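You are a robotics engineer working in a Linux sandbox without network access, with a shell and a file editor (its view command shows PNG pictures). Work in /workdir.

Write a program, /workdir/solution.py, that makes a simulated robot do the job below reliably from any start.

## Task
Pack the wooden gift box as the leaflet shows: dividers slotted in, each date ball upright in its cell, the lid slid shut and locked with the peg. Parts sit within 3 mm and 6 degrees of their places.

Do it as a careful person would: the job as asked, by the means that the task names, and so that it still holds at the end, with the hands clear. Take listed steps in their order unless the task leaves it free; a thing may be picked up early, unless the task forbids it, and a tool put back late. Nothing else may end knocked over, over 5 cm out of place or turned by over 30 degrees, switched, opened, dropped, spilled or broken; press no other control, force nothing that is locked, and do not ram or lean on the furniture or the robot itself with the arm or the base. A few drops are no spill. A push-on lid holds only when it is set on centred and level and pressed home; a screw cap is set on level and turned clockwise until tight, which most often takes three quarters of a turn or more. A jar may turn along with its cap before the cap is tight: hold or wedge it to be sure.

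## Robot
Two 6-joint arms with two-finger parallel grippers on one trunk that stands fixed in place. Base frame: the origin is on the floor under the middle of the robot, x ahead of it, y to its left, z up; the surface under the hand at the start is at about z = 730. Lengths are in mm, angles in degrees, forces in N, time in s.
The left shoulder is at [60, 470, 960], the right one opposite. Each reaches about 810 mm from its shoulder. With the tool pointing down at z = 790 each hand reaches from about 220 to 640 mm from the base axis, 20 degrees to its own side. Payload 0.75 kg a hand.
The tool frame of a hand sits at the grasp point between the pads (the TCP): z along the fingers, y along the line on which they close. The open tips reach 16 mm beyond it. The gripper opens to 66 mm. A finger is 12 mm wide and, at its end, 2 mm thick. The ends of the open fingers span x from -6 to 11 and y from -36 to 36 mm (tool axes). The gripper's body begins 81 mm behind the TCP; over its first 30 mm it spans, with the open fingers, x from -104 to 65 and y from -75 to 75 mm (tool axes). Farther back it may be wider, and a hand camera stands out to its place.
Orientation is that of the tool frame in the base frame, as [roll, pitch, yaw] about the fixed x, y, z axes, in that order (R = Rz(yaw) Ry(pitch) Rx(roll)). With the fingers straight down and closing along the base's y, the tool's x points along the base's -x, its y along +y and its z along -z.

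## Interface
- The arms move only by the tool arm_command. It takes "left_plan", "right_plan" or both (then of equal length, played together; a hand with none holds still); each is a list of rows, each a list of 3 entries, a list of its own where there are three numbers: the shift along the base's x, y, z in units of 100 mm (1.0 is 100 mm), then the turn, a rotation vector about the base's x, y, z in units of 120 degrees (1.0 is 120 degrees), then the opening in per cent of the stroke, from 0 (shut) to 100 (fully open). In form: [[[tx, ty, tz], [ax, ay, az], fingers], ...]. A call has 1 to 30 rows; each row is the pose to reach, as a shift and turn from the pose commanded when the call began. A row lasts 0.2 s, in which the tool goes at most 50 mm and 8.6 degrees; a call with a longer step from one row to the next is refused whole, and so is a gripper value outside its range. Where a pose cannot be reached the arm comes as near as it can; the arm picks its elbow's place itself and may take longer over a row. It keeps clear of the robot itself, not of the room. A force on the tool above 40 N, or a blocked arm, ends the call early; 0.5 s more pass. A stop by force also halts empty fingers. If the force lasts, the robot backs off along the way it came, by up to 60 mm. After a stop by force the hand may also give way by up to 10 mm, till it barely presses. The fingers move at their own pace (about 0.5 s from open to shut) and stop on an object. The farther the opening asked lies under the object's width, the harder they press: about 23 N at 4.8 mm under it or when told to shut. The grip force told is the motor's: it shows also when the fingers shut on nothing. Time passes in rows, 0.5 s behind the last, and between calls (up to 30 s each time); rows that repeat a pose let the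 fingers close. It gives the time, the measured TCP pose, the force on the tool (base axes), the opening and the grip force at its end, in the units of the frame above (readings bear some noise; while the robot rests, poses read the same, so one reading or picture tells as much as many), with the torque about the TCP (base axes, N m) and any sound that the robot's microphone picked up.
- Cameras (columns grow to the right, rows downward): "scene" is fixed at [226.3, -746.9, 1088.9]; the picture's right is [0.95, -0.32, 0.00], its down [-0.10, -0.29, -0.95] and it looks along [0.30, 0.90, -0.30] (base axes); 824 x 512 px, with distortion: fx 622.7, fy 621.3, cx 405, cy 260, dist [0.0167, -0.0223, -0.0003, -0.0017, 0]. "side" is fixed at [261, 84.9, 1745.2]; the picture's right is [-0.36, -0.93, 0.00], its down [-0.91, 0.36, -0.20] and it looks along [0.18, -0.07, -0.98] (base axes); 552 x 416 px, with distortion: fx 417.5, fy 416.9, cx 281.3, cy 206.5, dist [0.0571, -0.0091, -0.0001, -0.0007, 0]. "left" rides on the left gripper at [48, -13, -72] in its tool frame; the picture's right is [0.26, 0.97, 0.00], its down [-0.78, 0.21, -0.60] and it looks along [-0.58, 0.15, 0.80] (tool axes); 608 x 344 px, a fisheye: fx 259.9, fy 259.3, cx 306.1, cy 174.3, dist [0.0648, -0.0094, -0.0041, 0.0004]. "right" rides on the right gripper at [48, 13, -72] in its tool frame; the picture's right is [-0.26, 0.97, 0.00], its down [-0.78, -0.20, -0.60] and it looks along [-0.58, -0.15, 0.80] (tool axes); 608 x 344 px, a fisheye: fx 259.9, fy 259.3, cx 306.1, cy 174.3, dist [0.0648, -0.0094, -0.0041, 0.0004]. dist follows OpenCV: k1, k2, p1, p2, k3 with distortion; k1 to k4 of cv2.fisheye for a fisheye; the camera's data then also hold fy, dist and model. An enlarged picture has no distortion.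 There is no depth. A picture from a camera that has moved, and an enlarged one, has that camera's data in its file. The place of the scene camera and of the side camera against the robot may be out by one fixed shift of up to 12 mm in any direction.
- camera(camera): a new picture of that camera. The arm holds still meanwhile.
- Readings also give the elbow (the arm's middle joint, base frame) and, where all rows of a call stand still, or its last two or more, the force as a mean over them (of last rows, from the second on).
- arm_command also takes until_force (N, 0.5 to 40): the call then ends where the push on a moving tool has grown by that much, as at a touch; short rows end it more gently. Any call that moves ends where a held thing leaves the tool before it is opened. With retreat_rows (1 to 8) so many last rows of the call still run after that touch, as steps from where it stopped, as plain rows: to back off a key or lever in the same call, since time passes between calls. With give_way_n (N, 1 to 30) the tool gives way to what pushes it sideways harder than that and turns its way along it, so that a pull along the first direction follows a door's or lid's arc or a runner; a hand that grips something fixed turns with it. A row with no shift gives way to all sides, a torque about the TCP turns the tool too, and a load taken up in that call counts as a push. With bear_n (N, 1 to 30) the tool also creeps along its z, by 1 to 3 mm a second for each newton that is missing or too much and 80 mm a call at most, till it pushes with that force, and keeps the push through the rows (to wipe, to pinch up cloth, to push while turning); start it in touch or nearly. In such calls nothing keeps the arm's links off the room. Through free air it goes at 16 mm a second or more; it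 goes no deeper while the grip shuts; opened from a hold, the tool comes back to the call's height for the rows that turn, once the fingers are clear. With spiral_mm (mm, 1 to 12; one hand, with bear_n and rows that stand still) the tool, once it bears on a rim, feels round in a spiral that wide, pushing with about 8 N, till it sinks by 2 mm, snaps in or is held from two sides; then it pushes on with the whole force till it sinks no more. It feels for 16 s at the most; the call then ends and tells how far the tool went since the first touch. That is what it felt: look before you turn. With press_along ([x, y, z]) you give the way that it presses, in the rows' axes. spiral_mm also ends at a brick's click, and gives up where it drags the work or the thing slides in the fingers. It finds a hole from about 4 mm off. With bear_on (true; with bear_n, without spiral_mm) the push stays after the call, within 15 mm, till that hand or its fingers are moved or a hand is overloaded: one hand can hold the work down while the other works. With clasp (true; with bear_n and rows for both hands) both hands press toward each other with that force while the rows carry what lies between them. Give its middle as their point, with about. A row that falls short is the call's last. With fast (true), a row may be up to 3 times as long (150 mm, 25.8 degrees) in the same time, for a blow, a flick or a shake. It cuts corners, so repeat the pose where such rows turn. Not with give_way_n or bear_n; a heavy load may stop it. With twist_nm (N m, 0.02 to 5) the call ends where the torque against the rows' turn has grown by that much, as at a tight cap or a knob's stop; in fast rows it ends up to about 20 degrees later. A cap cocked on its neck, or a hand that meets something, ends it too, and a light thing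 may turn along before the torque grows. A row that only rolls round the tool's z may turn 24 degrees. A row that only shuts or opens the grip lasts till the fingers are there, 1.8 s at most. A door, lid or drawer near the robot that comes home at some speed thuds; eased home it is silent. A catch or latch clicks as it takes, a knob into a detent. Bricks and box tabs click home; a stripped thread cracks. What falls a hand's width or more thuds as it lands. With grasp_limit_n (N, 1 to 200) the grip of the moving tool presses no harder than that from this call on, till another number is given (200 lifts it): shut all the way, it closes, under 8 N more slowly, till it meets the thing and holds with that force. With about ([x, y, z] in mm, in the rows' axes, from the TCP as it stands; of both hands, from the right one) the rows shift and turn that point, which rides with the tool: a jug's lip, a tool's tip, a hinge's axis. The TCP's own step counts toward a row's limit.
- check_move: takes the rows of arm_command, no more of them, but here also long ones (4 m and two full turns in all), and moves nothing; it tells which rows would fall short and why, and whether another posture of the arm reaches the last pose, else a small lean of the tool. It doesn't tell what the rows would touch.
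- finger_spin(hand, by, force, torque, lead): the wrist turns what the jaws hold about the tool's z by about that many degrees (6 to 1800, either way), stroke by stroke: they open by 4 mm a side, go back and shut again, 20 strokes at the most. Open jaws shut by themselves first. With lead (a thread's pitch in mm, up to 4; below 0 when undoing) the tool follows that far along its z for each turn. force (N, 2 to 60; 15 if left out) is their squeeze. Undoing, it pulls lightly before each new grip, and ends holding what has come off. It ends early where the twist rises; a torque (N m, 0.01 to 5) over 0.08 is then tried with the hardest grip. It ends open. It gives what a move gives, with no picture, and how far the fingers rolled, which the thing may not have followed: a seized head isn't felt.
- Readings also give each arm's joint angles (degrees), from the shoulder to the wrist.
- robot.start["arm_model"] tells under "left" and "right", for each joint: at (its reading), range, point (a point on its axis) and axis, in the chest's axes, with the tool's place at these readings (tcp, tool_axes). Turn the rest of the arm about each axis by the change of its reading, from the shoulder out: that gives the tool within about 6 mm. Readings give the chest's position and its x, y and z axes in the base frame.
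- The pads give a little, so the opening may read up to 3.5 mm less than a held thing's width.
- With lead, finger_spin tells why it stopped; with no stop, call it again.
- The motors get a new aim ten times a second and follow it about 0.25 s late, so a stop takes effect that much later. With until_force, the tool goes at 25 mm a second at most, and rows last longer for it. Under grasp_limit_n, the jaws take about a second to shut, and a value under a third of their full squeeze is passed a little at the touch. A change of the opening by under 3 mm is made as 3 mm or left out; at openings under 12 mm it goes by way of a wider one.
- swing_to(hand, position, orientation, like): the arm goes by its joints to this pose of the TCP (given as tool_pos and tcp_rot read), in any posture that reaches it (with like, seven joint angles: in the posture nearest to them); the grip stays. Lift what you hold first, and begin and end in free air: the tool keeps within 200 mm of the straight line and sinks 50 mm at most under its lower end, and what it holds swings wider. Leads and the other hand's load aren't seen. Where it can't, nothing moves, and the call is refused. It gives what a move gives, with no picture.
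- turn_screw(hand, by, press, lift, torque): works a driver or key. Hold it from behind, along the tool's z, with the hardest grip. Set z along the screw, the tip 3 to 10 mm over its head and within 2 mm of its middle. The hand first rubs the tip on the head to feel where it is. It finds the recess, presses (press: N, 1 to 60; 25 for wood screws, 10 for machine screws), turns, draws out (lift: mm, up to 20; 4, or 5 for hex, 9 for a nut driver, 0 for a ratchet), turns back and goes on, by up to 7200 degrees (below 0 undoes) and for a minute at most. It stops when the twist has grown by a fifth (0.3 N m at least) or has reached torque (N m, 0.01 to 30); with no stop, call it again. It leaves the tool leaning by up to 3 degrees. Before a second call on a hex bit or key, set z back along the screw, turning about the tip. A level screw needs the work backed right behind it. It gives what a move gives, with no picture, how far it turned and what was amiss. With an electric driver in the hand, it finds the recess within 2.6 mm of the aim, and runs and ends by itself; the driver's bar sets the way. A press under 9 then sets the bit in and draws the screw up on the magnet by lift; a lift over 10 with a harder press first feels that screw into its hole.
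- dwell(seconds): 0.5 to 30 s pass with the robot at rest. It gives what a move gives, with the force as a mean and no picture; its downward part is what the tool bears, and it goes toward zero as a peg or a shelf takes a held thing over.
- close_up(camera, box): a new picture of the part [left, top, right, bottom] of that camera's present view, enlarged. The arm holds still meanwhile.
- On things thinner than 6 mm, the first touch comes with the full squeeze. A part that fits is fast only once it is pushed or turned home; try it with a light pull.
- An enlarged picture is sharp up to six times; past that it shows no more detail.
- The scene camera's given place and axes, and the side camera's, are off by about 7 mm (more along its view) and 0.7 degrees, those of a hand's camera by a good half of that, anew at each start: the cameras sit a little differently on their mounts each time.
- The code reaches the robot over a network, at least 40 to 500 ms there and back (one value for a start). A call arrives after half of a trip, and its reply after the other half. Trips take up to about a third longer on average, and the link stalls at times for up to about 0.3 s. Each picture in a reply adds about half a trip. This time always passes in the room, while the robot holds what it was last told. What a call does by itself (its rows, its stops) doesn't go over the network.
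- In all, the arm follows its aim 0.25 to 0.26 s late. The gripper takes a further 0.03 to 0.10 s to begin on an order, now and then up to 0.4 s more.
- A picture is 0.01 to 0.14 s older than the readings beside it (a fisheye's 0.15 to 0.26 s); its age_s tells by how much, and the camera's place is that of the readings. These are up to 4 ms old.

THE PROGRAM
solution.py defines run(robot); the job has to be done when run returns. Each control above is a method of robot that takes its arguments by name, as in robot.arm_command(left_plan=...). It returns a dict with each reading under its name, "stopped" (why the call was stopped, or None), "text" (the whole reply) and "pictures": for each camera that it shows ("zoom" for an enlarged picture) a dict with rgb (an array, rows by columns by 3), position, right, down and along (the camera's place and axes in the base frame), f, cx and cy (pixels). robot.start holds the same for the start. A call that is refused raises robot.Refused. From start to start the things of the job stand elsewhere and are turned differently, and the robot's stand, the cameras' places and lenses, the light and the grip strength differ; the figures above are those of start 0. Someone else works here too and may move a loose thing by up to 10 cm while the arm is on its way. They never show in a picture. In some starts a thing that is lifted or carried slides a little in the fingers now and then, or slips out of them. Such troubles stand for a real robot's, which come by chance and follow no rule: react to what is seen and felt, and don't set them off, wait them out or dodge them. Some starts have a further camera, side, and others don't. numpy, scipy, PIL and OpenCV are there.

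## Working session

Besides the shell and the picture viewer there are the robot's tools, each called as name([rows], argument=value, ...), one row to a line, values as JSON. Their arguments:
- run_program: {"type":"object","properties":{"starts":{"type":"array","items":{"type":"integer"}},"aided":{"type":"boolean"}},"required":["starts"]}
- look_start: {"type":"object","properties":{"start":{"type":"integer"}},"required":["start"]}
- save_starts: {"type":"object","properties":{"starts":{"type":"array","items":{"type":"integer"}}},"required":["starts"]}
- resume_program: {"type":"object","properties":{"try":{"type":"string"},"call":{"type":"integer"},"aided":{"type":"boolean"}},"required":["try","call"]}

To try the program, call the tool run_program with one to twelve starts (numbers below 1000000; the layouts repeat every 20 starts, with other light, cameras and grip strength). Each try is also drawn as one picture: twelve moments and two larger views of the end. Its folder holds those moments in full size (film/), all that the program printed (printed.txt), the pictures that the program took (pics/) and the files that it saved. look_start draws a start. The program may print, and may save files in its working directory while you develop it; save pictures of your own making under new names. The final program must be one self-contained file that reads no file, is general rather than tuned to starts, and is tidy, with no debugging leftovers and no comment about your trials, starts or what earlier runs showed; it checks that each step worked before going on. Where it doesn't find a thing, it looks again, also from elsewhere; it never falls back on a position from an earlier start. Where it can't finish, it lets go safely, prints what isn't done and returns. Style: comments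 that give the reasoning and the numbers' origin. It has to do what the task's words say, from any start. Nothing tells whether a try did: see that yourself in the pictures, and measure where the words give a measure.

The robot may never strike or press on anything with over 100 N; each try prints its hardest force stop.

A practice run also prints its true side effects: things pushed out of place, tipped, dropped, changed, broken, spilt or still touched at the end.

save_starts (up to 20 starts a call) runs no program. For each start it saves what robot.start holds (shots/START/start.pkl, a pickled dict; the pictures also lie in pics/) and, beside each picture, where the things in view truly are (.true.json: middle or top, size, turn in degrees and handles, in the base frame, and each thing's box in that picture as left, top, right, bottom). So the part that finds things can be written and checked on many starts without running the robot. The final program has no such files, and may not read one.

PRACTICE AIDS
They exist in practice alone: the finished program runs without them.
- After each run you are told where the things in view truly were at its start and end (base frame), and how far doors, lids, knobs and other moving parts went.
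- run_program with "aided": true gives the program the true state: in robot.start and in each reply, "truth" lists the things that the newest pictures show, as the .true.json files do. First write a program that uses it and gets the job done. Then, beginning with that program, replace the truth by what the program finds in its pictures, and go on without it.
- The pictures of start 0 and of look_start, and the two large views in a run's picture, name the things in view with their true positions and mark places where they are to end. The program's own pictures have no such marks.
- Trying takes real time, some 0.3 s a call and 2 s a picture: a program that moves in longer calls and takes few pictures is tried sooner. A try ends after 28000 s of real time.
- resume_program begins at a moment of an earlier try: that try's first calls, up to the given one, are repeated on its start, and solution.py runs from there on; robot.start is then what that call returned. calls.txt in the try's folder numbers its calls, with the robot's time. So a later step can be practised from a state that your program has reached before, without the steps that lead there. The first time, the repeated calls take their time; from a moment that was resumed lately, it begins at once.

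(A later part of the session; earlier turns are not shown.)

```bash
        def steer(out, height, dip, within):
            """Bring the lid to a lid_pose, within so many mm sideways and degrees of heading."""
            want = lid_pose(out, height, dip)
            arm.carry(mine @ want, pace=6, free=height > 2)
            for _ in range(12):
                now = measure(1.5)
                x, y, z = put(now, (0, NOSE_Y, SILL_Z)) - put(want, (0, NOSE_Y, SILL_Z))
                if abs(x) < within and abs(y) < 3 and z < 2.2 and abs(heading(now)) < within:
                    return
                arm.settle(mine @ want @ inv(arm.held), 0.2, 1.5, 1)
            raise Trouble("the lid doesn't enter its grooves")

        # 199 mm out, the nose is at the sill's outer edge; 184 mm out, at the grooves' mouths.
        arm.carry(mine @ lid_pose(215, 15, 0), pace=20)
        measure(4)
        try:
            # The dipped nose, pressed on the sill, is at the grooves' height whatever the arm's sag.
            for stage in ((194, 7, 1.5, 0.8), (194, -1, 1.5, 0.8), (170, 0, 1, 3), (135, 0.3, 0, 5)):
                steer(*stage)
        except Trouble:
            # Straight up from here the lid would lift the box, so it is drawn out first.
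            if arm.load:
                out = (inv(mine) @ arm.pose @ arm.held)[1, 3]
                arm.move(shift(*((215 - out) * upright(mine)[:3, 1])) @ arm.pose, pace=8, free=False)
            raise
        arm.release(30)
        arm.rise(45)

    def see_lid(self, guess):
        """How far the lid stands out of the box; tried in steps from the guess outward."""
        arm = self.right
        arm.move(self.box @ aim(0, -30, 140, 90, 20))
        view = arm.look(put(self.box, (0, 30, SILL_Z)), 320)
        self.see_box(view, 4, [(LID, self.box @ shift(y=guess))])
        best = Fit(self.box)
        for out in sorted(guess + 14 * np.arange(-12, 13), key=lambda out: abs(out - guess)):
            if -7 < out < 180 and best.share < 0.65:
                prior = self.box @ shift(y=out)
                best = better(best, view.fit(LID, prior, [1, 5, 1, 0.3, 0.3, 0.3], self.around(), 0.65))
        # The two side lines fit at any guess; they are up to 0.45 of all edges.
        if best.share < 0.55:
            raise Trouble("the lid isn't seen in its grooves")
        return (inv(self.box) @ best.pose)[1, 3]

    def shut_lid(self):
        """Push the lid home by its bar while the other hand stands behind the box."""
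        arm, helper = self.arms
        arm.asked = helper.asked = STROKE
        # The felt no longer shows under the lid.
        self.blocks = [(*block[:3], ANY if block[3] == FELT else block[3]) for block in self.blocks]
        self.build([])
        # The outer finger's pad lies on the bar; the roll lifts the inner finger over the pane.
        pusher = grasp(0, BAR_Y + 7, SILL_Z + 1, roll=-8) @ shift(y=-STROKE / 2)
        out = self.see_lid(135)
        # The box slides up to the other hand, and both arms give: so the push goes beyond the end.
        for beyond in (9, 14, 20):
            helper.move(self.box @ aim(0, -125, 110, 90, 10))
            helper.move(self.box @ aim(0, -112, 40, 90, 10), pace=15)
            behind = self.box @ shift(y=out + 15) @ pusher
            arm.move(shift(z=50) @ behind)
            arm.move(behind, pace=15)
            arm.settle(behind, 3, 1.5)
            arm.move(self.box @ shift(y=-beyond) @ pusher, pace=6, free=False)
            arm.move(self.box @ shift(y=8) @ pusher, free=False)
            arm.rise(60)
            arm.move(PARK["left"])
            helper.move(shift(y=-10) @ helper.pose, shift(y=-10, z=90) @ helper.pose)
            out = self.see_lid(0)
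            if out < 1.2:  # the peg takes up so much
                break
        else:
            raise Trouble("the lid doesn't shut")
        self.build([(*BAR, WALNUT)] + gold_line(lambda *_: 3.5))
        self.shut = True

    # -------- the peg

    def peg_grip(self):
        """The hole is 650 mm from the shoulder; this tilt leaves the elbow bent by 45 degrees there."""
        yaw = bearing(self.right, self.box @ HOLE) - heading(self.box)
        return grasp(0, 0, PEG_TOP - 5, yaw, 28, depth=4)

    def grip_peg(self, sunk, place, others):
        """Take the peg, which stands that deep in a hole, by its head (14 mm thick)."""
        arm = self.right
        self.take(arm, peg_shape(sunk), place, self.peg_grip(), slack(3, 1.5, 0.5), 34, (10, 16), others=others)
        arm.load = peg_shape(0)

    def take_peg(self):
        arm, sunk = self.right, 12  # so deep it stands in the tray

        def find():
            found = find_round(arm.look(), peg_shape(sunk), 32, 8, arm.pose[:2, 3], 170, self.around())
            return self.facing(arm, found[0].pose, self.peg_grip()) if found else None

        # Over the right side of the table, low enough for so small a thing.
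        spots = aim(370, -300, 890, 10), aim(420, -250, 880, 10), aim(330, -340, 880, 30), aim(450, -160, 880)
        self.grip_peg(sunk, self.search(arm, "peg", spots, find), ())
        arm.rise(70)
        view = arm.look(put(arm.pose @ arm.held, (0, 0, PEG_TOP / 2)), 160)
        arm.held = inv(arm.pose) @ view.locate(arm.load, arm.pose @ arm.held, slack(1.5, 1.5, 2))

    def look_at_hole(self, peg):
        """A close look, with the peg at that pose; the lid's line brings the box's pose up to date."""
        view = self.right.look(put(self.box @ HOLE, (10, -15, 0)))
        others = self.packed() + [(peg_shape(0), peg)]
        self.box = view.locate(LID, upright(self.box), slack(2, 2, 0.2, 0.5), others)
        return view

    def enter_peg(self):
        """Steer the peg's tip 8 mm into the lid's hole, which has 0.6 mm of play a side."""
        arm = self.right
        if not arm.load:
            self.take_peg()
        arm.carry(upright(self.box) @ HOLE @ shift(z=40))
        arm.settle(upright(self.box) @ HOLE @ shift(z=30) @ inv(arm.held), 2, 3)
        # From 18 mm up the peg doesn't hide the hole yet, a dark disc of 6 mm just under the bar's top.
        arm.carry(upright(self.box) @ HOLE @ shift(z=18), pace=8)
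        view = self.look_at_hole(arm.pose @ arm.held)
        bore = Round("peg's hole", [[(-0.9, 3), (-0.8, 3)]], COCOA, WALNUT)
        hole = inv(self.box) @ view.locate(bore, self.box @ HOLE, slack(1.5), [(arm.load, arm.pose @ arm.held)])

        def measure():
            """The peg's tip in the hole's frame."""
            view = self.look_at_hole(arm.pose @ arm.held)
            peg = self.see_load(arm, view, slack(0.7, 0.5, 1), self.bare_box())
            return put(inv(self.box @ hole), peg[:3, 3])

        for _ in range(6):
            arm.carry(self.box @ hole @ shift(z=7), pace=6)
            for _ in range(6):
                tip = measure()
                if norm(tip[:2]) < 0.6 and 2.5 < tip[2] < 9:
                    break
                arm.settle(shift(*(self.box[:3, :3] @ ((0, 0, 6) - tip))) @ arm.pose, 0.2, 3, 1)
            arm.move(shift(z=-8 - tip[2]) @ arm.pose, pace=3, free=False)
            if measure()[2] < -4:  # a tip that has missed stays on the bar
                return
        raise Trouble("the peg doesn't enter the lid's hole")

    def see_peg(self):
        """The pose of the peg that has been let go in the lid's hole, whether home or standing proud."""
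        home, head = HOLE @ shift(z=-PEG_NECK), peg_shape(PEG_NECK)
        self.right.move(upright(self.box) @ HOLE @ shift(z=22) @ self.peg_grip(), pace=15)
        view = self.look_at_hole(self.box @ home)
        fit = better(*(view.fit(head, self.box @ home @ shift(z=proud), slack(0.5, 4, 1), self.bare_box())
                       for proud in (0, 10)))
        if not head.shown_by(fit):
            raise Trouble("the peg isn't seen in the lid's hole")
        return fit.pose

    def lock(self):
        """Let the peg drop through the lid into the box. It jams if the lid is out by a mm."""
        arm = self.right
        if arm.load or not self.pegged:
            self.enter_peg()
        # So the peg first draws the lid home; the joints' friction swallows 2 mm of that.
        for aside in (0, 0, 3, -3):
            if arm.load:
                arm.move(shift(*(self.box[:3, :3] @ (aside, -4, -1))) @ arm.pose, free=False)
                arm.release(24)
                self.pegged = True
            peg = self.see_peg()
            if (inv(self.box) @ peg)[2, 3] < BAR_TOP - PEG_NECK + 3:
                arm.rise(50)
                return
            self.grip_peg(PEG_NECK, shift(*peg[:3, 3]) @ turn(z=heading(self.box)), self.bare_box())
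        raise Trouble("the peg doesn't go home")

    # -------- trouble

    def get_clear(self):
        """Take both hands up and aside; one that no longer holds anything opens first."""
        for arm in self.arms:
            if not arm.load and arm.asked < arm.opening + 4:
                arm.grip(min(arm.opening + 8, STROKE))
            # A swing may sink by 50 mm, and what a hand holds has to pass over the box.
            if arm.pose[2, 3] < TABLE_Z + 130:
                arm.rise(TABLE_Z + 135 - arm.pose[2, 3])
        for arm in self.arms:
            arm.swing(PARK[arm.side])

    def let_go(self):
        """Give up safely: what a hand still holds goes back to where it was taken."""
        self.get_clear()
        for arm in self.arms:
            if arm.load:
                arm.carry(shift(z=60) @ arm.source)
                arm.carry(shift(z=1) @ arm.source, pace=8, free=False)
                arm.release(arm.opening + 12)
        self.get_clear()

    def recover(self):
        """After trouble: get clear, find the box again, and fetch it if it has moved."""
        self.get_clear()
        if self.calibrated:
            self.find_box_again()
            if not self.shut:
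                self.fetch_box()
            self.get_clear()

    def attempt(self, what, *actions):
        """Whether the actions went through. A fit to a bad picture may also fail numerically."""
        try:
            for action in actions:
                action()
        except (Trouble, self.robot.Refused, ValueError, cv2.error) as trouble:
            print(f"Trouble with {what}: {trouble}.")
            return False
        return True

    def persist(self, what, step):
        """Do a step, with up to four more attempts after trouble."""
        return self.attempt(what, step) or any(self.attempt(what, self.recover, step) for _ in range(4))

    def steps(self):
        """The leaflet's steps in its order, after fetching the box."""
        steps = [("finding the box", self.calibrate), ("fetching the box", self.fetch_box)]
        for long, side in ((True, 1), (True, -1), (False, -1), (False, 1)):
            steps.append((f"a {divider_shape(long).name}", partial(self.add_divider, long, side)))
        steps.append(("making room", partial(self.left.move, PARK["left"])))
        for flavour, cells in CELLS.items():
            steps += [(f"a {NAMES[flavour]}", partial(self.add_ball, flavour, cell)) for cell in cells]
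        return steps + [("checking the balls", self.check_balls), ("entering the lid", self.enter_lid),
                        ("shutting the lid", self.shut_lid), ("the peg", self.lock)]
EOF
cat > src/z_run.py <<'EOF'


def run(robot):
    packer = Packer(robot)
    steps = packer.steps()
    while steps and packer.persist(*steps[0]):
        steps.pop(0)
    if steps:
        packer.attempt("letting go", packer.let_go)
        print("Not done:", ", ".join(what for what, _ in steps))
EOF
cat src/*.py > /tmp/s.py && python3 -m py_compile /tmp/s.py && awk 'length>110 {print FILENAME": "FNR": "length}' src/*.py; wc -l /tmp/s.py; python3 - <<'EOF'
import ast,builtins,re
s=open('/tmp/s.py').read(); t=ast.parse(s)
defs={n.name for n in ast.walk(t) if isinstance(n,(ast.FunctionDef,ast.ClassDef))}
stores={n.id for n in ast.walk(t) if isinstance(n,ast.Name) and isinstance(n.ctx,ast.Store)}|{a.arg for a in ast.walk(t) if isinstance(a,ast.arg)}
loads={n.id for n in ast.walk(t) if isinstance(n,ast.Name) and isinstance(n.ctx,ast.Load)}; attrs={n.attr for n in ast.walk(t) if isinstance(n,ast.Attribute) and isinstance(n.ctx,ast.Load)}
print('undefined',loads-defs-stores-set(dir(builtins))); print('unused',(defs|stores)-loads-attrs)
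print('attrs never read',{n.attr for n in ast.walk(t) if isinstance(n,ast.Attribute) and isinstance(n.ctx,ast.Store)}-attrs)
EOF
```

```text
src/f_job.py: 214: 112
src/f_job.py: 467: 111
src/f_job.py: 480: 111
src/f_job.py: 530: 111
src/f_job.py: 795: 112
src/f_job.py: 830: 112
1983 /tmp/s.py
undefined {'least_squares', 'Rotation', 'np', 'cv2', 'trouble', 'gaussian_filter1d', 'itertools', 'partial'}
unused {'_'}
attrs never read set()
```

```bash
cd /workdir && ls && wc -l src/*.py && cat src/a_base.py src/b_view.py
```

```text
__pycache__
dev
old
pics
runs
shots
solution.py
src
start0
   100 src/a_base.py
   338 src/b_view.py
   157 src/c_shapes.py
   274 src/d_arm.py
   170 src/e_find.py
   934 src/f_job.py
    10 src/z_run.py
  1983 total
"""Pack the gift box as its leaflet shows: dividers, date balls, lid and peg.

The parts fit more finely than the arms move: a divider has 0.5 mm of play, while the joint readings
put a fingertip some mm and degrees off. So nothing is placed by the readings alone. The edges of a
model of each thing are fitted to the hand cameras' pictures, the held part and the box in the same
picture, and the arm is steered by the difference.

The box is first drawn to where both arms reach all of it. The left arm then slots in the dividers
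and the lid, the right arm sets the balls and the peg, and the idle hand lends its camera. Every
step ends with a look that checks it. Trouble of any kind ends a step: the hands get clear, the box
is found anew, and the step goes on from what is then seen and held.

Lengths are in mm and angles in degrees. Poses are 4 x 4 matrices, in the base frame unless another
is named. The things' sizes and colours are measured in enlarged hand camera pictures.
"""
import itertools
from functools import partial

import cv2
import numpy as np
from scipy.ndimage import gaussian_filter1d
from scipy.optimize import least_squares
from scipy.spatial.transform import Rotation

inv = np.linalg.inv
norm = np.linalg.norm


class Trouble(Exception):
    """A step can't go on as planned."""


# ---------------------------------------------------------------- poses

def shift(x=0.0, y=0.0, z=0.0):
    pose = np.eye(4)
    pose[:3, 3] = x, y, z
    return pose


def turn(x=0.0, y=0.0, z=0.0):
    """The pose that turns by the rotation vector (x, y, z)."""
    pose = np.eye(4)
    pose[:3, :3] = cv2.Rodrigues(np.radians([x, y, z]))[0]
    return pose


def step_pose(six):
    """The pose of a shift and a rotation vector."""
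    return shift(*six[:3]) @ turn(*six[3:])


def rotvec(pose):
    return Rotation.from_matrix(pose[:3, :3]).as_rotvec(degrees=True)


def gap(goal, now):
    """Shift and turn, in the axes of the frame that both are given in, that take now to goal."""
    return np.r_[goal[:3, 3] - now[:3, 3], rotvec(goal[:3, :3] @ now[:3, :3].T)]


def moved(pose, six):
    """The inverse of gap: pose shifted, and turned about its own origin, in its parent's axes."""
    new = turn(*six[3:]) @ pose
    new[:3, 3] = pose[:3, 3] + six[:3]
    return new


def line(start, goal, pace, turning):
    """Poses along the straight way to goal, at most pace mm and turning degrees apart."""
    six = gap(goal, start)
    count = int(np.ceil(max(1, norm(six[:3]) / pace, norm(six[3:]) / turning)))
    return [moved(start, six * k / count) for k in range(1, count + 1)]


def put(pose, points):
    """Points that are given in a pose's frame, in its parent's."""
    return np.asarray(points, float) @ pose[:3, :3].T + pose[:3, 3]


def heading(pose):
    return np.degrees(np.arctan2(pose[1, 0], pose[0, 0]))


def lean(pose):
    return np.degrees(np.arccos(np.clip(pose[2, 2], -1, 1)))


def upright(pose, z=None):
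    """The level pose with the same place and heading, at height z if that is given."""
    return shift(pose[0, 3], pose[1, 3], pose[2, 3] if z is None else z) @ turn(z=heading(pose))


def slack(side, height=0.1, tip=0.1, spin=0.1):
    """How far an expected pose may be off: standard errors along and about its own three axes."""
    return np.array([side, side, height, tip, tip, spin])


def unit(vectors):
    return vectors / np.maximum(norm(vectors, axis=-1, keepdims=True), 1e-9)


# ---------------------------------------------------------------- pictures

class View:
    """A picture with its lens. pose is the camera's place as the robot reads it."""

    def __init__(self, picture):
        self.rgb = picture["rgb"]
        self.height, self.width = self.rgb.shape[:2]
        self.focal = np.array([picture["f"], picture.get("fy", picture["f"])])
        self.fisheye = picture.get("model") == "fisheye"
        # A fisheye's centre counts from the corner of the first pixel, not from its middle.
        self.centre = np.array([picture["cx"], picture["cy"]]) - 0.5 * self.fisheye
        self.dist = np.asarray(picture.get("dist", np.zeros(5)), float)
        self.pose = shift(*picture["position"])
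        axes = np.array([picture["right"], picture["down"], picture["along"]]).T
        self.pose[:3, :3] = Rotation.from_matrix(axes).as_matrix()
        smooth = cv2.GaussianBlur(self.rgb.astype(np.float32), (0, 0), 0.6)  # against the grain
        self.colour = smooth + 8  # the 8 keeps the noise of dark pixels out of the ratios
        # All wood has 1.6 times as much red as blue, or more. What is broad, dark and grey instead
        # is the robot or a corner of the fisheye.
        smooth = cv2.GaussianBlur(smooth, (0, 0), 1.2)
        grey = (smooth[..., 0] < 1.25 * smooth[..., 2] + 4) & (smooth.max(2) < 90)
        grey = cv2.morphologyEx(grey.astype(np.uint8), cv2.MORPH_OPEN, np.ones((7, 7), np.uint8))
        self.blind = cv2.dilate(grey, np.ones((7, 7), np.uint8))
        self.hands = []  # (shape, pose) of the fingers that may stand in the way

    def pixels(self, points):
        """Where points, given in the camera's frame, fall in the picture (OpenCV's lens models).

        The polynomials are cut off well outside the picture, where they would fold back into it.
        """
        k = self.dist
        if self.fisheye:
            radius = np.maximum(np.hypot(points[..., 0], points[..., 1]), 1e-9)
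            angle = np.arctan2(radius, points[..., 2])
            a2 = np.minimum(angle, 1.5) ** 2
            bent = angle * (1 + a2 * (k[0] + a2 * (k[1] + a2 * (k[2] + a2 * k[3]))))
            return points[..., :2] * (bent / radius)[..., None] * self.focal + self.centre
        x, y = np.moveaxis(points[..., :2] / np.maximum(points[..., 2:], 1e-3), -1, 0)
        r2 = np.minimum(x * x + y * y, 2.0)
        gain = 1 + r2 * (k[0] + r2 * k[1])
        flat = np.stack([x * gain + 2 * k[2] * x * y + k[3] * (r2 + 2 * x * x),
                         y * gain + 2 * k[3] * x * y + k[2] * (r2 + 2 * y * y)], -1)
        return flat * self.focal + self.centre

    def rays(self, pixels):
        """Unit rays in the camera's frame through the pixels."""
        pixels = np.asarray(pixels, float)
        flat = (pixels - self.centre) / self.focal
        for _ in range(8):
            if self.fisheye:
                angle = norm(flat, axis=-1, keepdims=True)
                rays = np.concatenate([flat * np.sinc(angle / np.pi), np.cos(angle)], -1)
            else:
                rays = unit(np.concatenate([flat, np.ones_like(flat[..., :1])], -1))
            flat = flat + (pixels - self.pixels(rays)) / self.focal
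        return rays

    def sample(self, image, pixels):
        """Bilinear look-up at an (n, m, 2) array of pixels."""
        return cv2.remap(image, pixels.astype(np.float32), None, cv2.INTER_LINEAR,
                         borderMode=cv2.BORDER_REPLICATE)

    def usable(self, pixels):
        """Which pixels lie in the picture and not on the robot."""
        col, row = np.moveaxis(np.rint(np.clip(pixels, -9, 1e4)).astype(int), -1, 0)
        inside = (col > 1) & (row > 1) & (col < self.width - 2) & (row < self.height - 2)
        return inside & (self.blind[row * inside, col * inside] == 0)

    def map(self, z, middle, half, step=1.0):
        """The picture laid on the level plane at z: colours, usable cells, and the cells' places."""
        ticks = np.arange(-half, half + 0.1, step)
        places = np.stack(np.meshgrid(middle[0] + ticks, middle[1] + ticks, [z], indexing="ij"), -1)[:, :, 0]
        pixels = self.pixels(put(inv(self.pose), places))
        return self.sample(self.colour, pixels), self.usable(pixels), places

    def middle(self, z):
        """Where the camera's axis meets the level plane at z."""
        return self.pose[:3, 3] + self.pose[:3, 2] * (z - self.pose[2, 3]) / self.pose[2, 2]

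    def fit(self, shape, prior, doubt, others=(), enough=0.75):
        """The Fit of a shape near prior, whose standard errors in its own axes are doubt.

        others holds (shape, pose) of the things that may stand before or behind it.
        """
        back = inv(self.pose)
        others = [(other, back @ place) for other, place in list(others) + self.hands]
        fit = fit_shape(self, shape, back @ prior, doubt, others, enough)
        fit.pose = self.pose @ fit.pose
        return fit

    def locate(self, shape, guess, doubt, others=(), wider=3.0):
        """The pose of a thing that should be near guess. A poor fit is tried again more widely."""
        fit = self.fit(shape, guess, doubt, others)
        # A fit that has caught on a neighbouring edge still finds a bit more than the least share.
        if fit.share < shape.least + 0.22:
            wide = self.fit(shape, guess, np.multiply(wider, doubt), others)
            if wide.share > fit.share + 0.1 and wide.count > fit.count:
                fit = wide
        if not shape.shown_by(fit):
            raise Trouble(f"the {shape.name} isn't seen where it should be")
        return fit.pose


# Rough RGB of the materials; only their ratios count. ANY stands for a look that isn't known.
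# PALE is birch that faces up inside the box, where it gets more light than the sides do.
WALNUT, BIRCH, PALE, FELT, TABLE, GOLD, BRASS, COCONUT, PISTACHIO, COCOA, ANY = range(11)
COLOURS = np.log(np.array([(92, 48, 32), (150, 114, 74), (225, 175, 118), (160, 122, 45), (165, 112, 72),
                           (190, 145, 55), (125, 82, 20), (185, 167, 150), (100, 108, 48),
                           (60, 34, 24), (1, 1, 1)]) + 8.0)
# Shading moves all three channels alike by about 0.2; grain and tint move each by about 0.06.
SCATTER = inv(0.2 ** 2 * np.ones((3, 3)) + 0.06 ** 2 * np.eye(3))


class Shape:
    """A thing as blocks (x range, y range, z range, material) in its own frame, before a ground.

    It counts as seen where the share least of its expected edge points is found, and fewest of them.
    """

    def __init__(self, name, blocks, ground=TABLE, spacing=3.0, least=0.5, fewest=30):
        self.name, self.least, self.fewest = name, least, fewest
        spans = np.sort(np.array([block[:3] for block in blocks], float), axis=2)
        self.low, self.high = spans[..., 0], spans[..., 1]
        self.material = np.array([block[3] for block in blocks] + [ground])
        points, along = [], []
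        for span, material in zip(spans, self.material):
            for axis in range(3 if material != ANY else 0):
                count = int(np.ceil(np.ptp(span[axis]) / spacing))
                ticks = span[axis, 0] + np.ptp(span[axis]) * (np.arange(count) + 0.5) / count
                ranges = [ticks if other == axis else span[other] for other in range(3)]
                points += list(itertools.product(*ranges))
                along += [np.eye(3)[axis]] * (4 * count)
        self.points, self.along = np.array(points), np.array(along)

    def shown_by(self, fit):
        return fit.share >= self.least and fit.count >= self.fewest

    def cast(self, eye, rays):
        """The material that each ray from eye meets first, and how far off (own frame)."""
        rays = np.where(np.abs(rays) < 1e-9, 1e-9, rays).astype(np.float32)
        enter, leave = 0.0, np.inf
        for axis in range(3):
            a = (self.low[:, axis] - eye[axis]).astype(np.float32) / rays[:, axis, None]
            b = (self.high[:, axis] - eye[axis]).astype(np.float32) / rays[:, axis, None]
            enter, leave = np.maximum(enter, np.minimum(a, b)), np.minimum(leave, np.maximum(a, b))
        reach = np.c_[np.where(enter < leave, enter, np.inf), np.full(len(rays), 1e5)]
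        return self.material[reach.argmin(1)], reach.min(1)

    def edges(self, view, pose, others=()):
        """Points of the edges that part two materials in the view.

        Gives the points, their pixels, the normals there and the colour step along each normal.
        others holds (shape, pose) of things around; all poses are in the camera's frame.
        """
        keep = view.usable(view.pixels(put(pose, self.points)))
        points, along = self.points[keep], self.along[keep]
        eye = inv(pose)[:3, 3]
        rays, distance = unit(points - eye), norm(points - eye, axis=1)
        across = unit(np.cross(rays, along))
        # Rays just beside an edge, and 1.5 pixels off, tell what is seen on its two sides.
        beside = np.vstack([unit(rays + across * k / view.focal[0]) for k in (0.3, -0.3, 1.5, -1.5)])
        material, reach = self.cast(eye, beside)
        for shape, place in others:
            link = inv(place) @ pose
            theirs, their_reach = shape.cast(inv(place)[:3, 3], beside @ link[:3, :3].T)
            material = np.where(their_reach < reach, theirs, material)
            reach = np.minimum(reach, their_reach)
        plus, minus, far_plus, far_minus = material.reshape(4, -1)
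        keep = (plus != minus) & (plus == far_plus) & (minus == far_minus)
        keep &= (plus != ANY) & (minus != ANY) & (reach.reshape(4, -1)[:2].min(0) > distance - 2)
        keep &= np.abs((rays * along).sum(1)) < 0.97  # an edge seen end-on has no clear direction
        points, along, across = points[keep], along[keep], across[keep]
        pixels = view.pixels(put(pose, points))
        normals = unit(view.pixels(put(pose, points + 0.1 * along)) - pixels)[:, ::-1] * (1, -1)
        aside = view.pixels(put(pose, points + 0.1 * across)) - pixels
        normals *= np.sign((normals * aside).sum(1))[:, None]
        return points, pixels, normals, COLOURS[plus[keep]] - COLOURS[minus[keep]]


class Round(Shape):
    """A turned thing of one material: convex parts, each given as (height, radius) circles.

    Each outline is sampled at 70 points; it has only a place to be found, for which 9 will do.
    """

    def __init__(self, name, parts, material, ground=BIRCH, least=0.5):
        blocks = [((-r, r), (-r, r), (part[0][0], part[-1][0]), ANY)
                  for part in parts for r in [max(radius for _, radius in part)]]
        super().__init__(name, blocks, ground, least=least, fewest=9)
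        self.own, self.ground = material, ground
        angles = np.radians(np.arange(0, 360, 4))
        self.parts = [np.array([(r * np.cos(a), r * np.sin(a), z) for z, r in part for a in angles])
                      for part in parts]

    def edges(self, view, pose, others=()):
        """As for blocks, but the edges are the outline, which changes with the view."""
        rims, outlines = [], []
        for part in self.parts:
            flat = put(pose, part)
            flat = flat[:, :2] / np.maximum(flat[:, 2:], 1)
            corners = part[cv2.convexHull(flat.astype(np.float32), returnPoints=False)[:, 0]]
            corners = np.vstack([corners, corners[:1]])
            outline = view.pixels(put(pose, corners))
            run = np.r_[0, np.cumsum(norm(np.diff(outline, axis=0), axis=1))]
            ticks = np.linspace(0, run[-1], 70, endpoint=False)
            rims.append(np.array([np.interp(ticks, run, c) for c in corners.T]).T)
            outlines.append(outline.astype(np.float32))
        points = np.vstack(rims)
        pixels = view.pixels(put(pose, points)).reshape(len(rims), -1, 2)
        normals = unit(np.roll(pixels, -1, 1) - np.roll(pixels, 1, 1))[..., ::-1] * (1, -1)
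        pixels, normals = pixels.reshape(-1, 2), normals.reshape(-1, 2)
        beyond = pixels + 1.5 * normals
        keep = view.usable(pixels)
        for outline in outlines:
            keep &= np.array([cv2.pointPolygonTest(outline, tuple(p), False) < 0 for p in beyond.tolist()])
        behind, reach = np.full(len(points), self.ground), np.full(len(points), 1e5)
        for shape, place in others:
            theirs, their_reach = shape.cast(inv(place)[:3, 3], view.rays(beyond) @ place[:3, :3])
            behind, reach = np.where(their_reach < reach, theirs, behind), np.minimum(reach, their_reach)
        keep &= (behind != ANY) & (reach > norm(put(pose, points), axis=1) - 2)
        return points[keep], pixels[keep], normals[keep], COLOURS[behind[keep]] - COLOURS[self.own]


def edge_profiles(view, pixels, normals, steps, reach):
    """How well the colour step at each half pixel along each normal matches the expected one."""
    ticks = np.arange(-2 * reach - 2, 2 * reach + 3) / 2
    lines = pixels[:, None] + normals[:, None] * ticks[:, None]
    tangents = (normals[:, ::-1] * (1, -1))[:, None]
    colour = sum(view.sample(view.colour, lines + k * tangents) for k in (-1.2, 0, 1.2)) / 3
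    # Ratios are the same under any exposure or tint. A logarithm would draw a blurred edge toward
    # its dark side, so the short profiles that place an edge are divided by their mean instead.
    colour = colour / colour.mean(1, keepdims=True) if reach < 5 else np.log(colour)
    weights = steps @ SCATTER
    level = np.einsum("nmc,nc->nm", colour, weights / (weights * steps).sum(1, keepdims=True))
    return (level[:, 4:] - level[:, :-4]) * view.usable(lines[:, 2:-2])


def pixel_slopes(view, pose, points, pixels, normals):
    """Pixels that each edge point moves along its normal for a mm or degree of the pose."""
    return np.array([((view.pixels(put(pose @ step_pose(0.01 * e), points)) - pixels)
                      * normals).sum(1) / 0.01 for e in np.eye(6)]).T


class Fit:
    """A fitted pose; share: the part of the expected edges found; spread: its standard errors."""

    def __init__(self, pose, share=0.0, count=0, spread=np.full(6, np.inf)):
        self.pose, self.share, self.count, self.spread = pose, share, count, spread


def better(*fits):
    """The fit that finds the most edges while missing the fewest."""
    return max(fits, key=lambda fit: fit.count * fit.share)


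def search_pose(view, shape, pose, doubt, others, rng):
    """Cross-entropy search for the pose that lays the most edges on matching colour steps.

    Each round tries 700 poses and narrows in on the best 45. The steps are blurred as much as the
    tries are still spread, so that a near miss scores too.
    """
    points, pixels, normals, steps = shape.edges(view, pose, others)
    if len(points) < 12:  # two for each of the six unknowns
        return pose
    pick = rng.permutation(len(points))[:400]
    points, pixels, normals, steps = points[pick], pixels[pick], normals[pick], steps[pick]
    slopes = pixel_slopes(view, pose, points, pixels, normals)
    reach = int(np.clip(3 * np.median(norm(slopes * doubt, axis=1)), 5, 70))
    # Wood grain makes steps of up to 0.08 of an edge's; no single strong edge may outvote the rest.
    match = np.tanh(2.5 * np.maximum(edge_profiles(view, pixels, normals, steps, reach) - 0.08, 0))
    match[:, [0, -1]] = 0
    mean, root = np.zeros(6), np.diag(doubt)
    for _ in range(14):
        blur = np.clip(0.35 * np.median(norm(slopes @ root, axis=1)), 0.5, 8)
        soft = gaussian_filter1d(match, 2 * blur, axis=1, mode="constant") * np.sqrt(blur)
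        tries = mean + rng.standard_normal((700, 6)) @ root.T
        index = np.clip(np.rint(2 * (tries @ slopes.T + reach)).astype(int), 0, 4 * reach)
        score = soft[np.arange(len(points)), index].mean(1) - 0.002 * ((tries / doubt) ** 2).sum(1)
        best = tries[np.argsort(-score)[:45]]
        spread = 0.75 * np.cov(best.T) + 0.25 * root @ root.T
        mean, root = best.mean(0), np.linalg.cholesky(spread + 1e-12 * np.eye(6))
    return pose @ step_pose(mean)


def edge_offsets(view, pixels, normals, steps, reach):
    """Sub-pixel offset of the matching step near each edge point, and whether there is one.

    The top of a parabola through the nearest peak gives the offset. In shade an edge keeps only
    a fifth of its contrast, so peaks from 0.14 on count.
    """
    match = edge_profiles(view, pixels, normals, steps, reach)
    ticks = np.arange(-2 * reach, 2 * reach + 1) / 2
    peak = (match * np.exp(-(ticks / reach) ** 2))[:, 1:-1].argmax(1) + 1
    rows = np.arange(len(match))
    for _ in range(2):
        peak = np.clip(peak + np.sign(match[rows, peak + 1] - match[rows, peak]).clip(0)
                       - np.sign(match[rows, peak - 1] - match[rows, peak]).clip(0),
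                       1, len(ticks) - 2).astype(int)
    left, top, right = (match[rows, peak + k] for k in (-1, 0, 1))
    fine = 0.25 * (left - right) / np.minimum(left - 2 * top + right, -1e-6)
    return ticks[peak] + np.clip(fine, -0.5, 0.5), (top > 0.14) & (top >= np.maximum(left, right))


def polish_pose(view, shape, pose, prior, doubt, others):
    """Robust least squares on the sub-pixel edges, held loosely to the prior pose."""
    for reach in (4, 3, 2):
        points, pixels, normals, steps = shape.edges(view, pose, others)
        if len(points) < 12:
            return Fit(pose)
        offsets, found = edge_offsets(view, pixels, normals, steps, reach)
        slopes = pixel_slopes(view, pose, points, pixels, normals)
        link = inv(pose) @ prior
        back, six = np.r_[link[:3, 3], rotvec(link)], np.zeros(6)
        for _ in range(6):
            # Neighbouring edge points err alike, so each counts as if it were good to 1 pixel.
            weights = found / (1 + ((offsets - slopes @ six) / (0.25 * reach)) ** 2)
            normal = slopes.T @ (slopes * weights[:, None]) + np.diag(doubt ** -2.0)
            six = np.linalg.solve(normal, slopes.T @ (weights * offsets) + back / doubt ** 2)
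        pose = pose @ step_pose(six)
    good = found & (np.abs(offsets - slopes @ six) < 1.0)
    return Fit(pose, good.mean(), int(good.sum()), np.sqrt(np.diag(inv(normal))))


def fit_shape(view, shape, prior, doubt, others=(), enough=0.7):
    """Search, then polish, with new random tries until enough of the edges are found."""
    doubt = np.array(doubt, float)
    best = Fit(prior)
    for seed in range(4):
        rng = np.random.default_rng(seed)
        pose = search_pose(view, shape, prior, doubt, others, rng)
        pose = search_pose(view, shape, pose, 0.35 * doubt, others, rng)
        best = better(best, polish_pose(view, shape, pose, prior, doubt, others))
        if best.share >= enough:
            break
    return best
```

```bash
cd /workdir && cat src/d_arm.py
```

```text
# ---------------------------------------------------------------- the arms

DOWN = turn(y=180)  # the tool with its fingers straight down, closing along y
STROKE = 66.0
TIPS = np.array([4.0, 0.0, 16.0])  # the point midway between the fingertips, in the tool's frame
JOINTS = [0, 1, 3, 4, 5, 6]  # the third of the seven readings belongs to no joint


def aim(x, y, z, yaw=0.0, tilt=0.0, roll=0.0):
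    """A tool pose: the camera looks along yaw, and tilt swings the fingertips that way."""
    return shift(x, y, z) @ turn(z=yaw) @ turn(y=-tilt) @ turn(x=roll) @ DOWN


def grasp(x, y, z, yaw=0.0, tilt=0.0, roll=0.0, depth=0.0):
    """As aim, but x, y, z is to lie between the pads, depth mm behind the fingertips."""
    return aim(x, y, z, yaw, tilt, roll) @ shift(z=depth) @ shift(*-TIPS)


class Chain:
    """An arm's kinematics, from the model that the robot gives."""

    def __init__(self, start, side):
        model = start["arm_model"][side]
        chest = shift(*start["chest position"])
        self.rest = np.array(model["at"])[JOINTS]
        self.range = np.array(model["range"])[JOINTS]
        self.points = put(chest, model["point"])[JOINTS]
        self.axes = unit(np.array(model["axis"])[JOINTS])
        self.tool = chest @ shift(*model["tcp"])
        self.tool[:3, :3] = Rotation.from_matrix(np.array(model["tool_axes"]).T).as_matrix()

    def forward(self, angles):
        """The tool's pose and its Jacobian (mm and degrees for each degree of a joint)."""
        pose, axes, points = np.eye(4), [], []
        for axis, point, angle in zip(self.axes, self.points, angles - self.rest):
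            axes.append(pose[:3, :3] @ axis)
            points.append(put(pose, point))
            pose = pose @ shift(*point) @ turn(*(axis * angle)) @ shift(*-point)
        pose = pose @ self.tool
        return pose, np.c_[np.radians(np.cross(axes, pose[:3, 3] - np.array(points))), axes].T

    def inverse(self, goal, angles):
        """Joint angles for the pose, by damped Newton steps from a guess; None if out of reach."""
        angles = np.array(angles, float)
        for _ in range(40):
            pose, jacobian = self.forward(angles)
            error = gap(goal, pose)
            if np.abs(error).max() < 1e-3:
                return angles
            change = np.linalg.solve(jacobian.T @ jacobian + 1e-4 * np.eye(6), jacobian.T @ error)
            angles += change * min(1, 12 / np.abs(change).max())
        return None


class Arm:
    """One arm, steered joint by joint.

    Two faults of the joints are made up for. Their readings are off by some degrees: offset, found
    from pictures of the box. And each stops short of its command by a lag that depends on the way
    it came: bias and play, learnt from every free move.
    """

    def __init__(self, robot, side):
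        self.robot, self.side = robot, side
        self.sign = 1 if side == "left" else -1
        self.chain = Chain(robot.start, side)
        self.offset = np.zeros(6)
        # First guesses, from the lag of moving each joint to and fro: half its dead band, and
        # that band's middle, which is off where the arm's weight makes shoulder and elbow sag.
        self.play = np.array([0.11, 0.8, 0.35, 0.2, 0.15, 0.15])
        self.bias = np.array([0, -1.1, -0.45, 0, 0, 0])
        self.asked = STROKE  # the opening that goes with every row
        self.load = self.held = self.source = None  # what it holds, its pose in the hand, whence
        self.slipped = False
        self.read(robot.start)
        self.command = self.pose
        self.whole = View(robot.start["pictures"][side])
        self.eye = inv(self.pose) @ self.whole.pose  # the camera's pose on the hand

    @property
    def pose(self):
        """The tool's true pose, as far as the offsets are known."""
        return self.chain.forward(self.angles + self.offset)[0]

    def read(self, reply):
        self.reply = reply
        told = shift(*reply[self.side + "_tool_pos"])
        told[:3, :3] = Rotation.from_euler("xyz", reply[self.side + "_tcp_rot"], degrees=True).as_matrix()
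        # The pose is told more finely than the joint angles are.
        coarse = np.array(reply[self.side + "_joint angles"])[JOINTS]
        fine = self.chain.inverse(told, coarse)
        self.angles = coarse if fine is None else fine
        self.opening = reply[self.side + "_opening"]

    def solve(self, goal, guess=None):
        """Joint readings that put the tool at goal; None if that leaves no room for the lag."""
        guess = self.angles if guess is None else guess
        angles = self.chain.inverse(goal, guess + self.offset)
        if angles is None:
            return None
        angles = angles - self.offset
        low, high = self.chain.range.T
        within = (angles > low + 3).all() and (angles < high - 2).all()
        # A nearly straight elbow (under 15 degrees) answers small moves with large swings.
        return angles if within and angles[2] > 15 else None

    def reaches(self, goal):
        """Whether the arm gets there with 12 mm to spare, both farther out and nearer in."""
        spare = 12 * unit(goal[:3, 3] - self.chain.points[1])
        # The wrist, 200 mm behind the tool, never gets 600 mm from the shoulder: a quick first test.
        if norm(put(goal, (0, 0, -200)) - self.chain.points[1]) > 600:
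            return False
        # A nearly straight wrist (under 20 degrees) has to spin the forearm for small moves.
        postures = (self.solve(shift(*by) @ goal) for by in (spare, -spare))
        return all(angles is not None and angles[4] > 20 for angles in postures)

    def swing(self, goal):
        """Go to a pose given outright, in the start's posture; after that the command is known."""
        angles = Rotation.from_matrix(goal[:3, :3]).as_euler("xyz", degrees=True)
        posture = self.robot.start[self.side + "_joint angles"]
        self.read(self.robot.swing_to(hand=self.side, position=goal[:3, 3].tolist(),
                                      orientation=angles.tolist(), like=posture))
        self.command = goal

    def send(self, poses, **options):
        """Command the poses, one a row; steps near a row's limit (50 mm, 8.6 degrees) are split."""
        poses = [part for step in zip([self.command] + poses, poses) for part in line(*step, 45, 8)]
        for first in range(0, len(poses), 30):
            batch = poses[first:first + 30]
            gaps = [gap(pose, self.command) for pose in batch]
            rows = [[(g[:3] / 100).tolist(), (g[3:] / 120).tolist(), 100 * self.asked / STROKE]
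                    for g in gaps]
            self.read(self.robot.arm_command(**{self.side + "_plan": rows}, **options))
            self.command = batch[-1]
            # A row that falls short ends the call as well, but only the reply's text tells so.
            why = self.reply["stopped"] or ("out of reach" if "out of reach" in self.reply["text"] else "")
            # The thinnest load, a divider, reads 1.7 mm or more.
            if self.load and (self.opening < 0.8 or "left the tool" in why):
                why, self.load, self.slipped = f"the {self.load.name} has slipped out", None, True
            if why:
                # Good enough to get clear by; the next swing makes the command known again.
                self.command = self.chain.forward(self.angles + self.bias)[0]
                raise Trouble(f"the {self.side} arm was stopped: {why}")

    def follow(self, path, free=True):
        """Run through rows of joint angles, each joint's command led by its lag.

        free says that the tool touches nothing, so that what it misses by is the joints' doing.
        """
        rows, lead, last = [], np.zeros(6), self.angles
        for angles in path:
            # Moves under a quarter of an encoder step (0.09 degrees) aren't worth setting off.
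            moving = np.abs(angles - last) > 0.02
            lead = np.where(moving, np.sign(angles - last), lead)
            last = np.where(moving, angles, last)
            rows.append(angles + self.bias + lead * self.play)
        # Once the arm has caught up, the command goes back to mid-band, where it doesn't creep.
        before, pulled = self.angles, rows[-1]
        rows += [pulled, pulled, path[-1] + self.bias]
        self.send([self.chain.forward(row)[0] for row in rows])
        if free:
            # A joint that ran shows its lag; one that stuck only shows that its lag is larger.
            miss = pulled - self.angles - self.bias - lead * self.play
            ran = lead * (self.angles - before) > 0.1
            miss = np.clip(miss * (ran | (miss * lead > 0)) * np.abs(lead), -0.6, 0.6)
            # Friction varies from move to move, so only a part of each miss is learnt.
            self.bias += 0.45 * miss
            self.play = np.clip(self.play + 0.15 * miss * lead, 0.08, 1.5)

    def move(self, *goals, pace=30.0, free=True):
        """Go along straight lines through the goals, pace mm or 5 degrees a row at most."""
        path = [self.angles]
        for start, goal in zip((self.pose,) + goals, goals):
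            for pose in line(start, goal, pace, 5):
                angles = self.solve(pose, path[-1])
                if angles is None:
                    raise Trouble(f"the {self.side} arm doesn't reach {goal[:3, 3].round()}")
                # No joint may turn much faster than the tool, or the row would fall short.
                rows = 1 + int(np.abs(angles - path[-1]).max() / 8)
                path += list(np.linspace(path[-1], angles, rows + 1)[1:])
        self.follow(path[1:], free)

    def settle(self, goal, within=0.5, height=1.0, tries=5):
        """Trim the pose till it is that near to goal, sideways and in height.

        Shoulder and elbow move in jerks of about 1 mm. While the height is right they stay put
        and the wrist trims the place, at the cost of a few tenths of a degree of lean.
        """
        for _ in range(tries):
            pose, jacobian = self.chain.forward(self.angles + self.offset)
            error = gap(goal, pose)
            # Half a degree of heading shifts the end of a divider or lid by most of a mm.
            if norm(error[:2]) < within and abs(error[2]) < height and abs(error[5]) < 0.5 * within:
                return
            weights = np.array([1, 1, 0.3, 0.5, 0.5, 2])
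            joints = [0, 3, 4, 5]
            trim = np.zeros(6)
            trim[joints] = np.linalg.lstsq(jacobian[:, joints] * weights[:, None], error * weights, None)[0]
            left = error - jacobian @ trim
            if abs(left[2]) < height and norm(left[3:]) < 0.8 and norm(trim) < 3:
                self.follow([self.angles + trim])
            else:
                self.move(goal)

    def grip(self, opening, **options):
        """Open or shut the fingers; three rows are as long as their whole stroke takes."""
        self.asked = opening
        self.send([self.command] * 3, **options)

    def release(self, opening):
        self.load = None
        self.grip(opening)

    def carry(self, *goals, **options):
        """Move so that the load, not the tool, goes through the goals."""
        self.move(*(goal @ inv(self.held) for goal in goals), **options)

    def rise(self, by):
        self.move(shift(z=by) @ self.pose, pace=15)

    def look(self, at=None, size=344):
        """A picture from the hand camera, or size pixels square of it round a point, enlarged."""
        camera = self.pose @ self.eye
        if at is None:
            view = View(self.robot.camera(camera=self.side)["pictures"][self.side])
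        else:
            corner = np.clip(self.whole.pixels(put(inv(camera), at)) - size / 2, 0,
                             (self.whole.width - size, self.whole.height - size)).astype(int)
            part = corner.tolist() + (corner + size).tolist()
            view = View(self.robot.close_up(camera=self.side, box=part)["pictures"]["zoom"])
        view.pose = camera
        view.hands = [(hand_shape(self.opening), self.pose)]
        return view

    def peer(self, size=344):
        """An enlarged picture of what is between the fingers and round them."""
        return self.look(put(self.pose, TIPS), size)

    def calibrate_eye(self):
        """Find the camera's true place on the hand from the outline of the open fingers."""
        view = self.look(put(self.pose, (0, 0, 12)), 240)  # the part that holds both tips
        view.blind[:] = 0
        # A hand camera sits about 4 mm and 0.4 degrees off its given place.
        fit = view.fit(FingerOutline(self.opening), self.pose, slack(3, 4, 0.3, 0.3))
        if fit.share > 0.65:
            self.eye = inv(fit.pose) @ view.pose
        return fit.share > 0.65


def calibrate_joints(arms, sightings, place):
    """Set the joint offsets under which all sightings show one thing standing level on the table.

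    A sighting holds the arm, its joint readings, and the fitted pose in the tool's frame with its
    standard errors. place is a guess of the thing's pose; the better one is returned.
    """
    def misfit(values):
        thing = place @ shift(*values[:2]) @ turn(z=values[2])
        offsets = values[3:].reshape(-1, 6)
        # The offsets are known to turn the tool by some degrees yet shift it only by some mm, so
        # they sit mostly in the wrist. The joints' play adds 0.7 mm and 0.2 degrees to a sighting.
        rows = [(offsets / [1.5, 1, 1, 4, 4, 4]).ravel()]
        for arm, angles, seen, spread in sightings:
            tool = arm.chain.forward(angles + offsets[arms.index(arm)])[0]
            rows.append(gap(tool @ seen, thing) / (spread + slack(0.7, 0.7, 0.2, 0.2)))
            rows.append(gap(tool, arm.chain.forward(angles)[0])[:3] / 30)
        return np.concatenate(rows)

    first = np.concatenate([np.zeros(3)] + [arm.offset for arm in arms])
    values = least_squares(misfit, first, loss="soft_l1", ftol=1e-3).x
    for arm, offset in zip(arms, values[3:].reshape(-1, 6)):
        arm.offset = offset
    return place @ shift(*values[:2]) @ turn(z=values[2])
```

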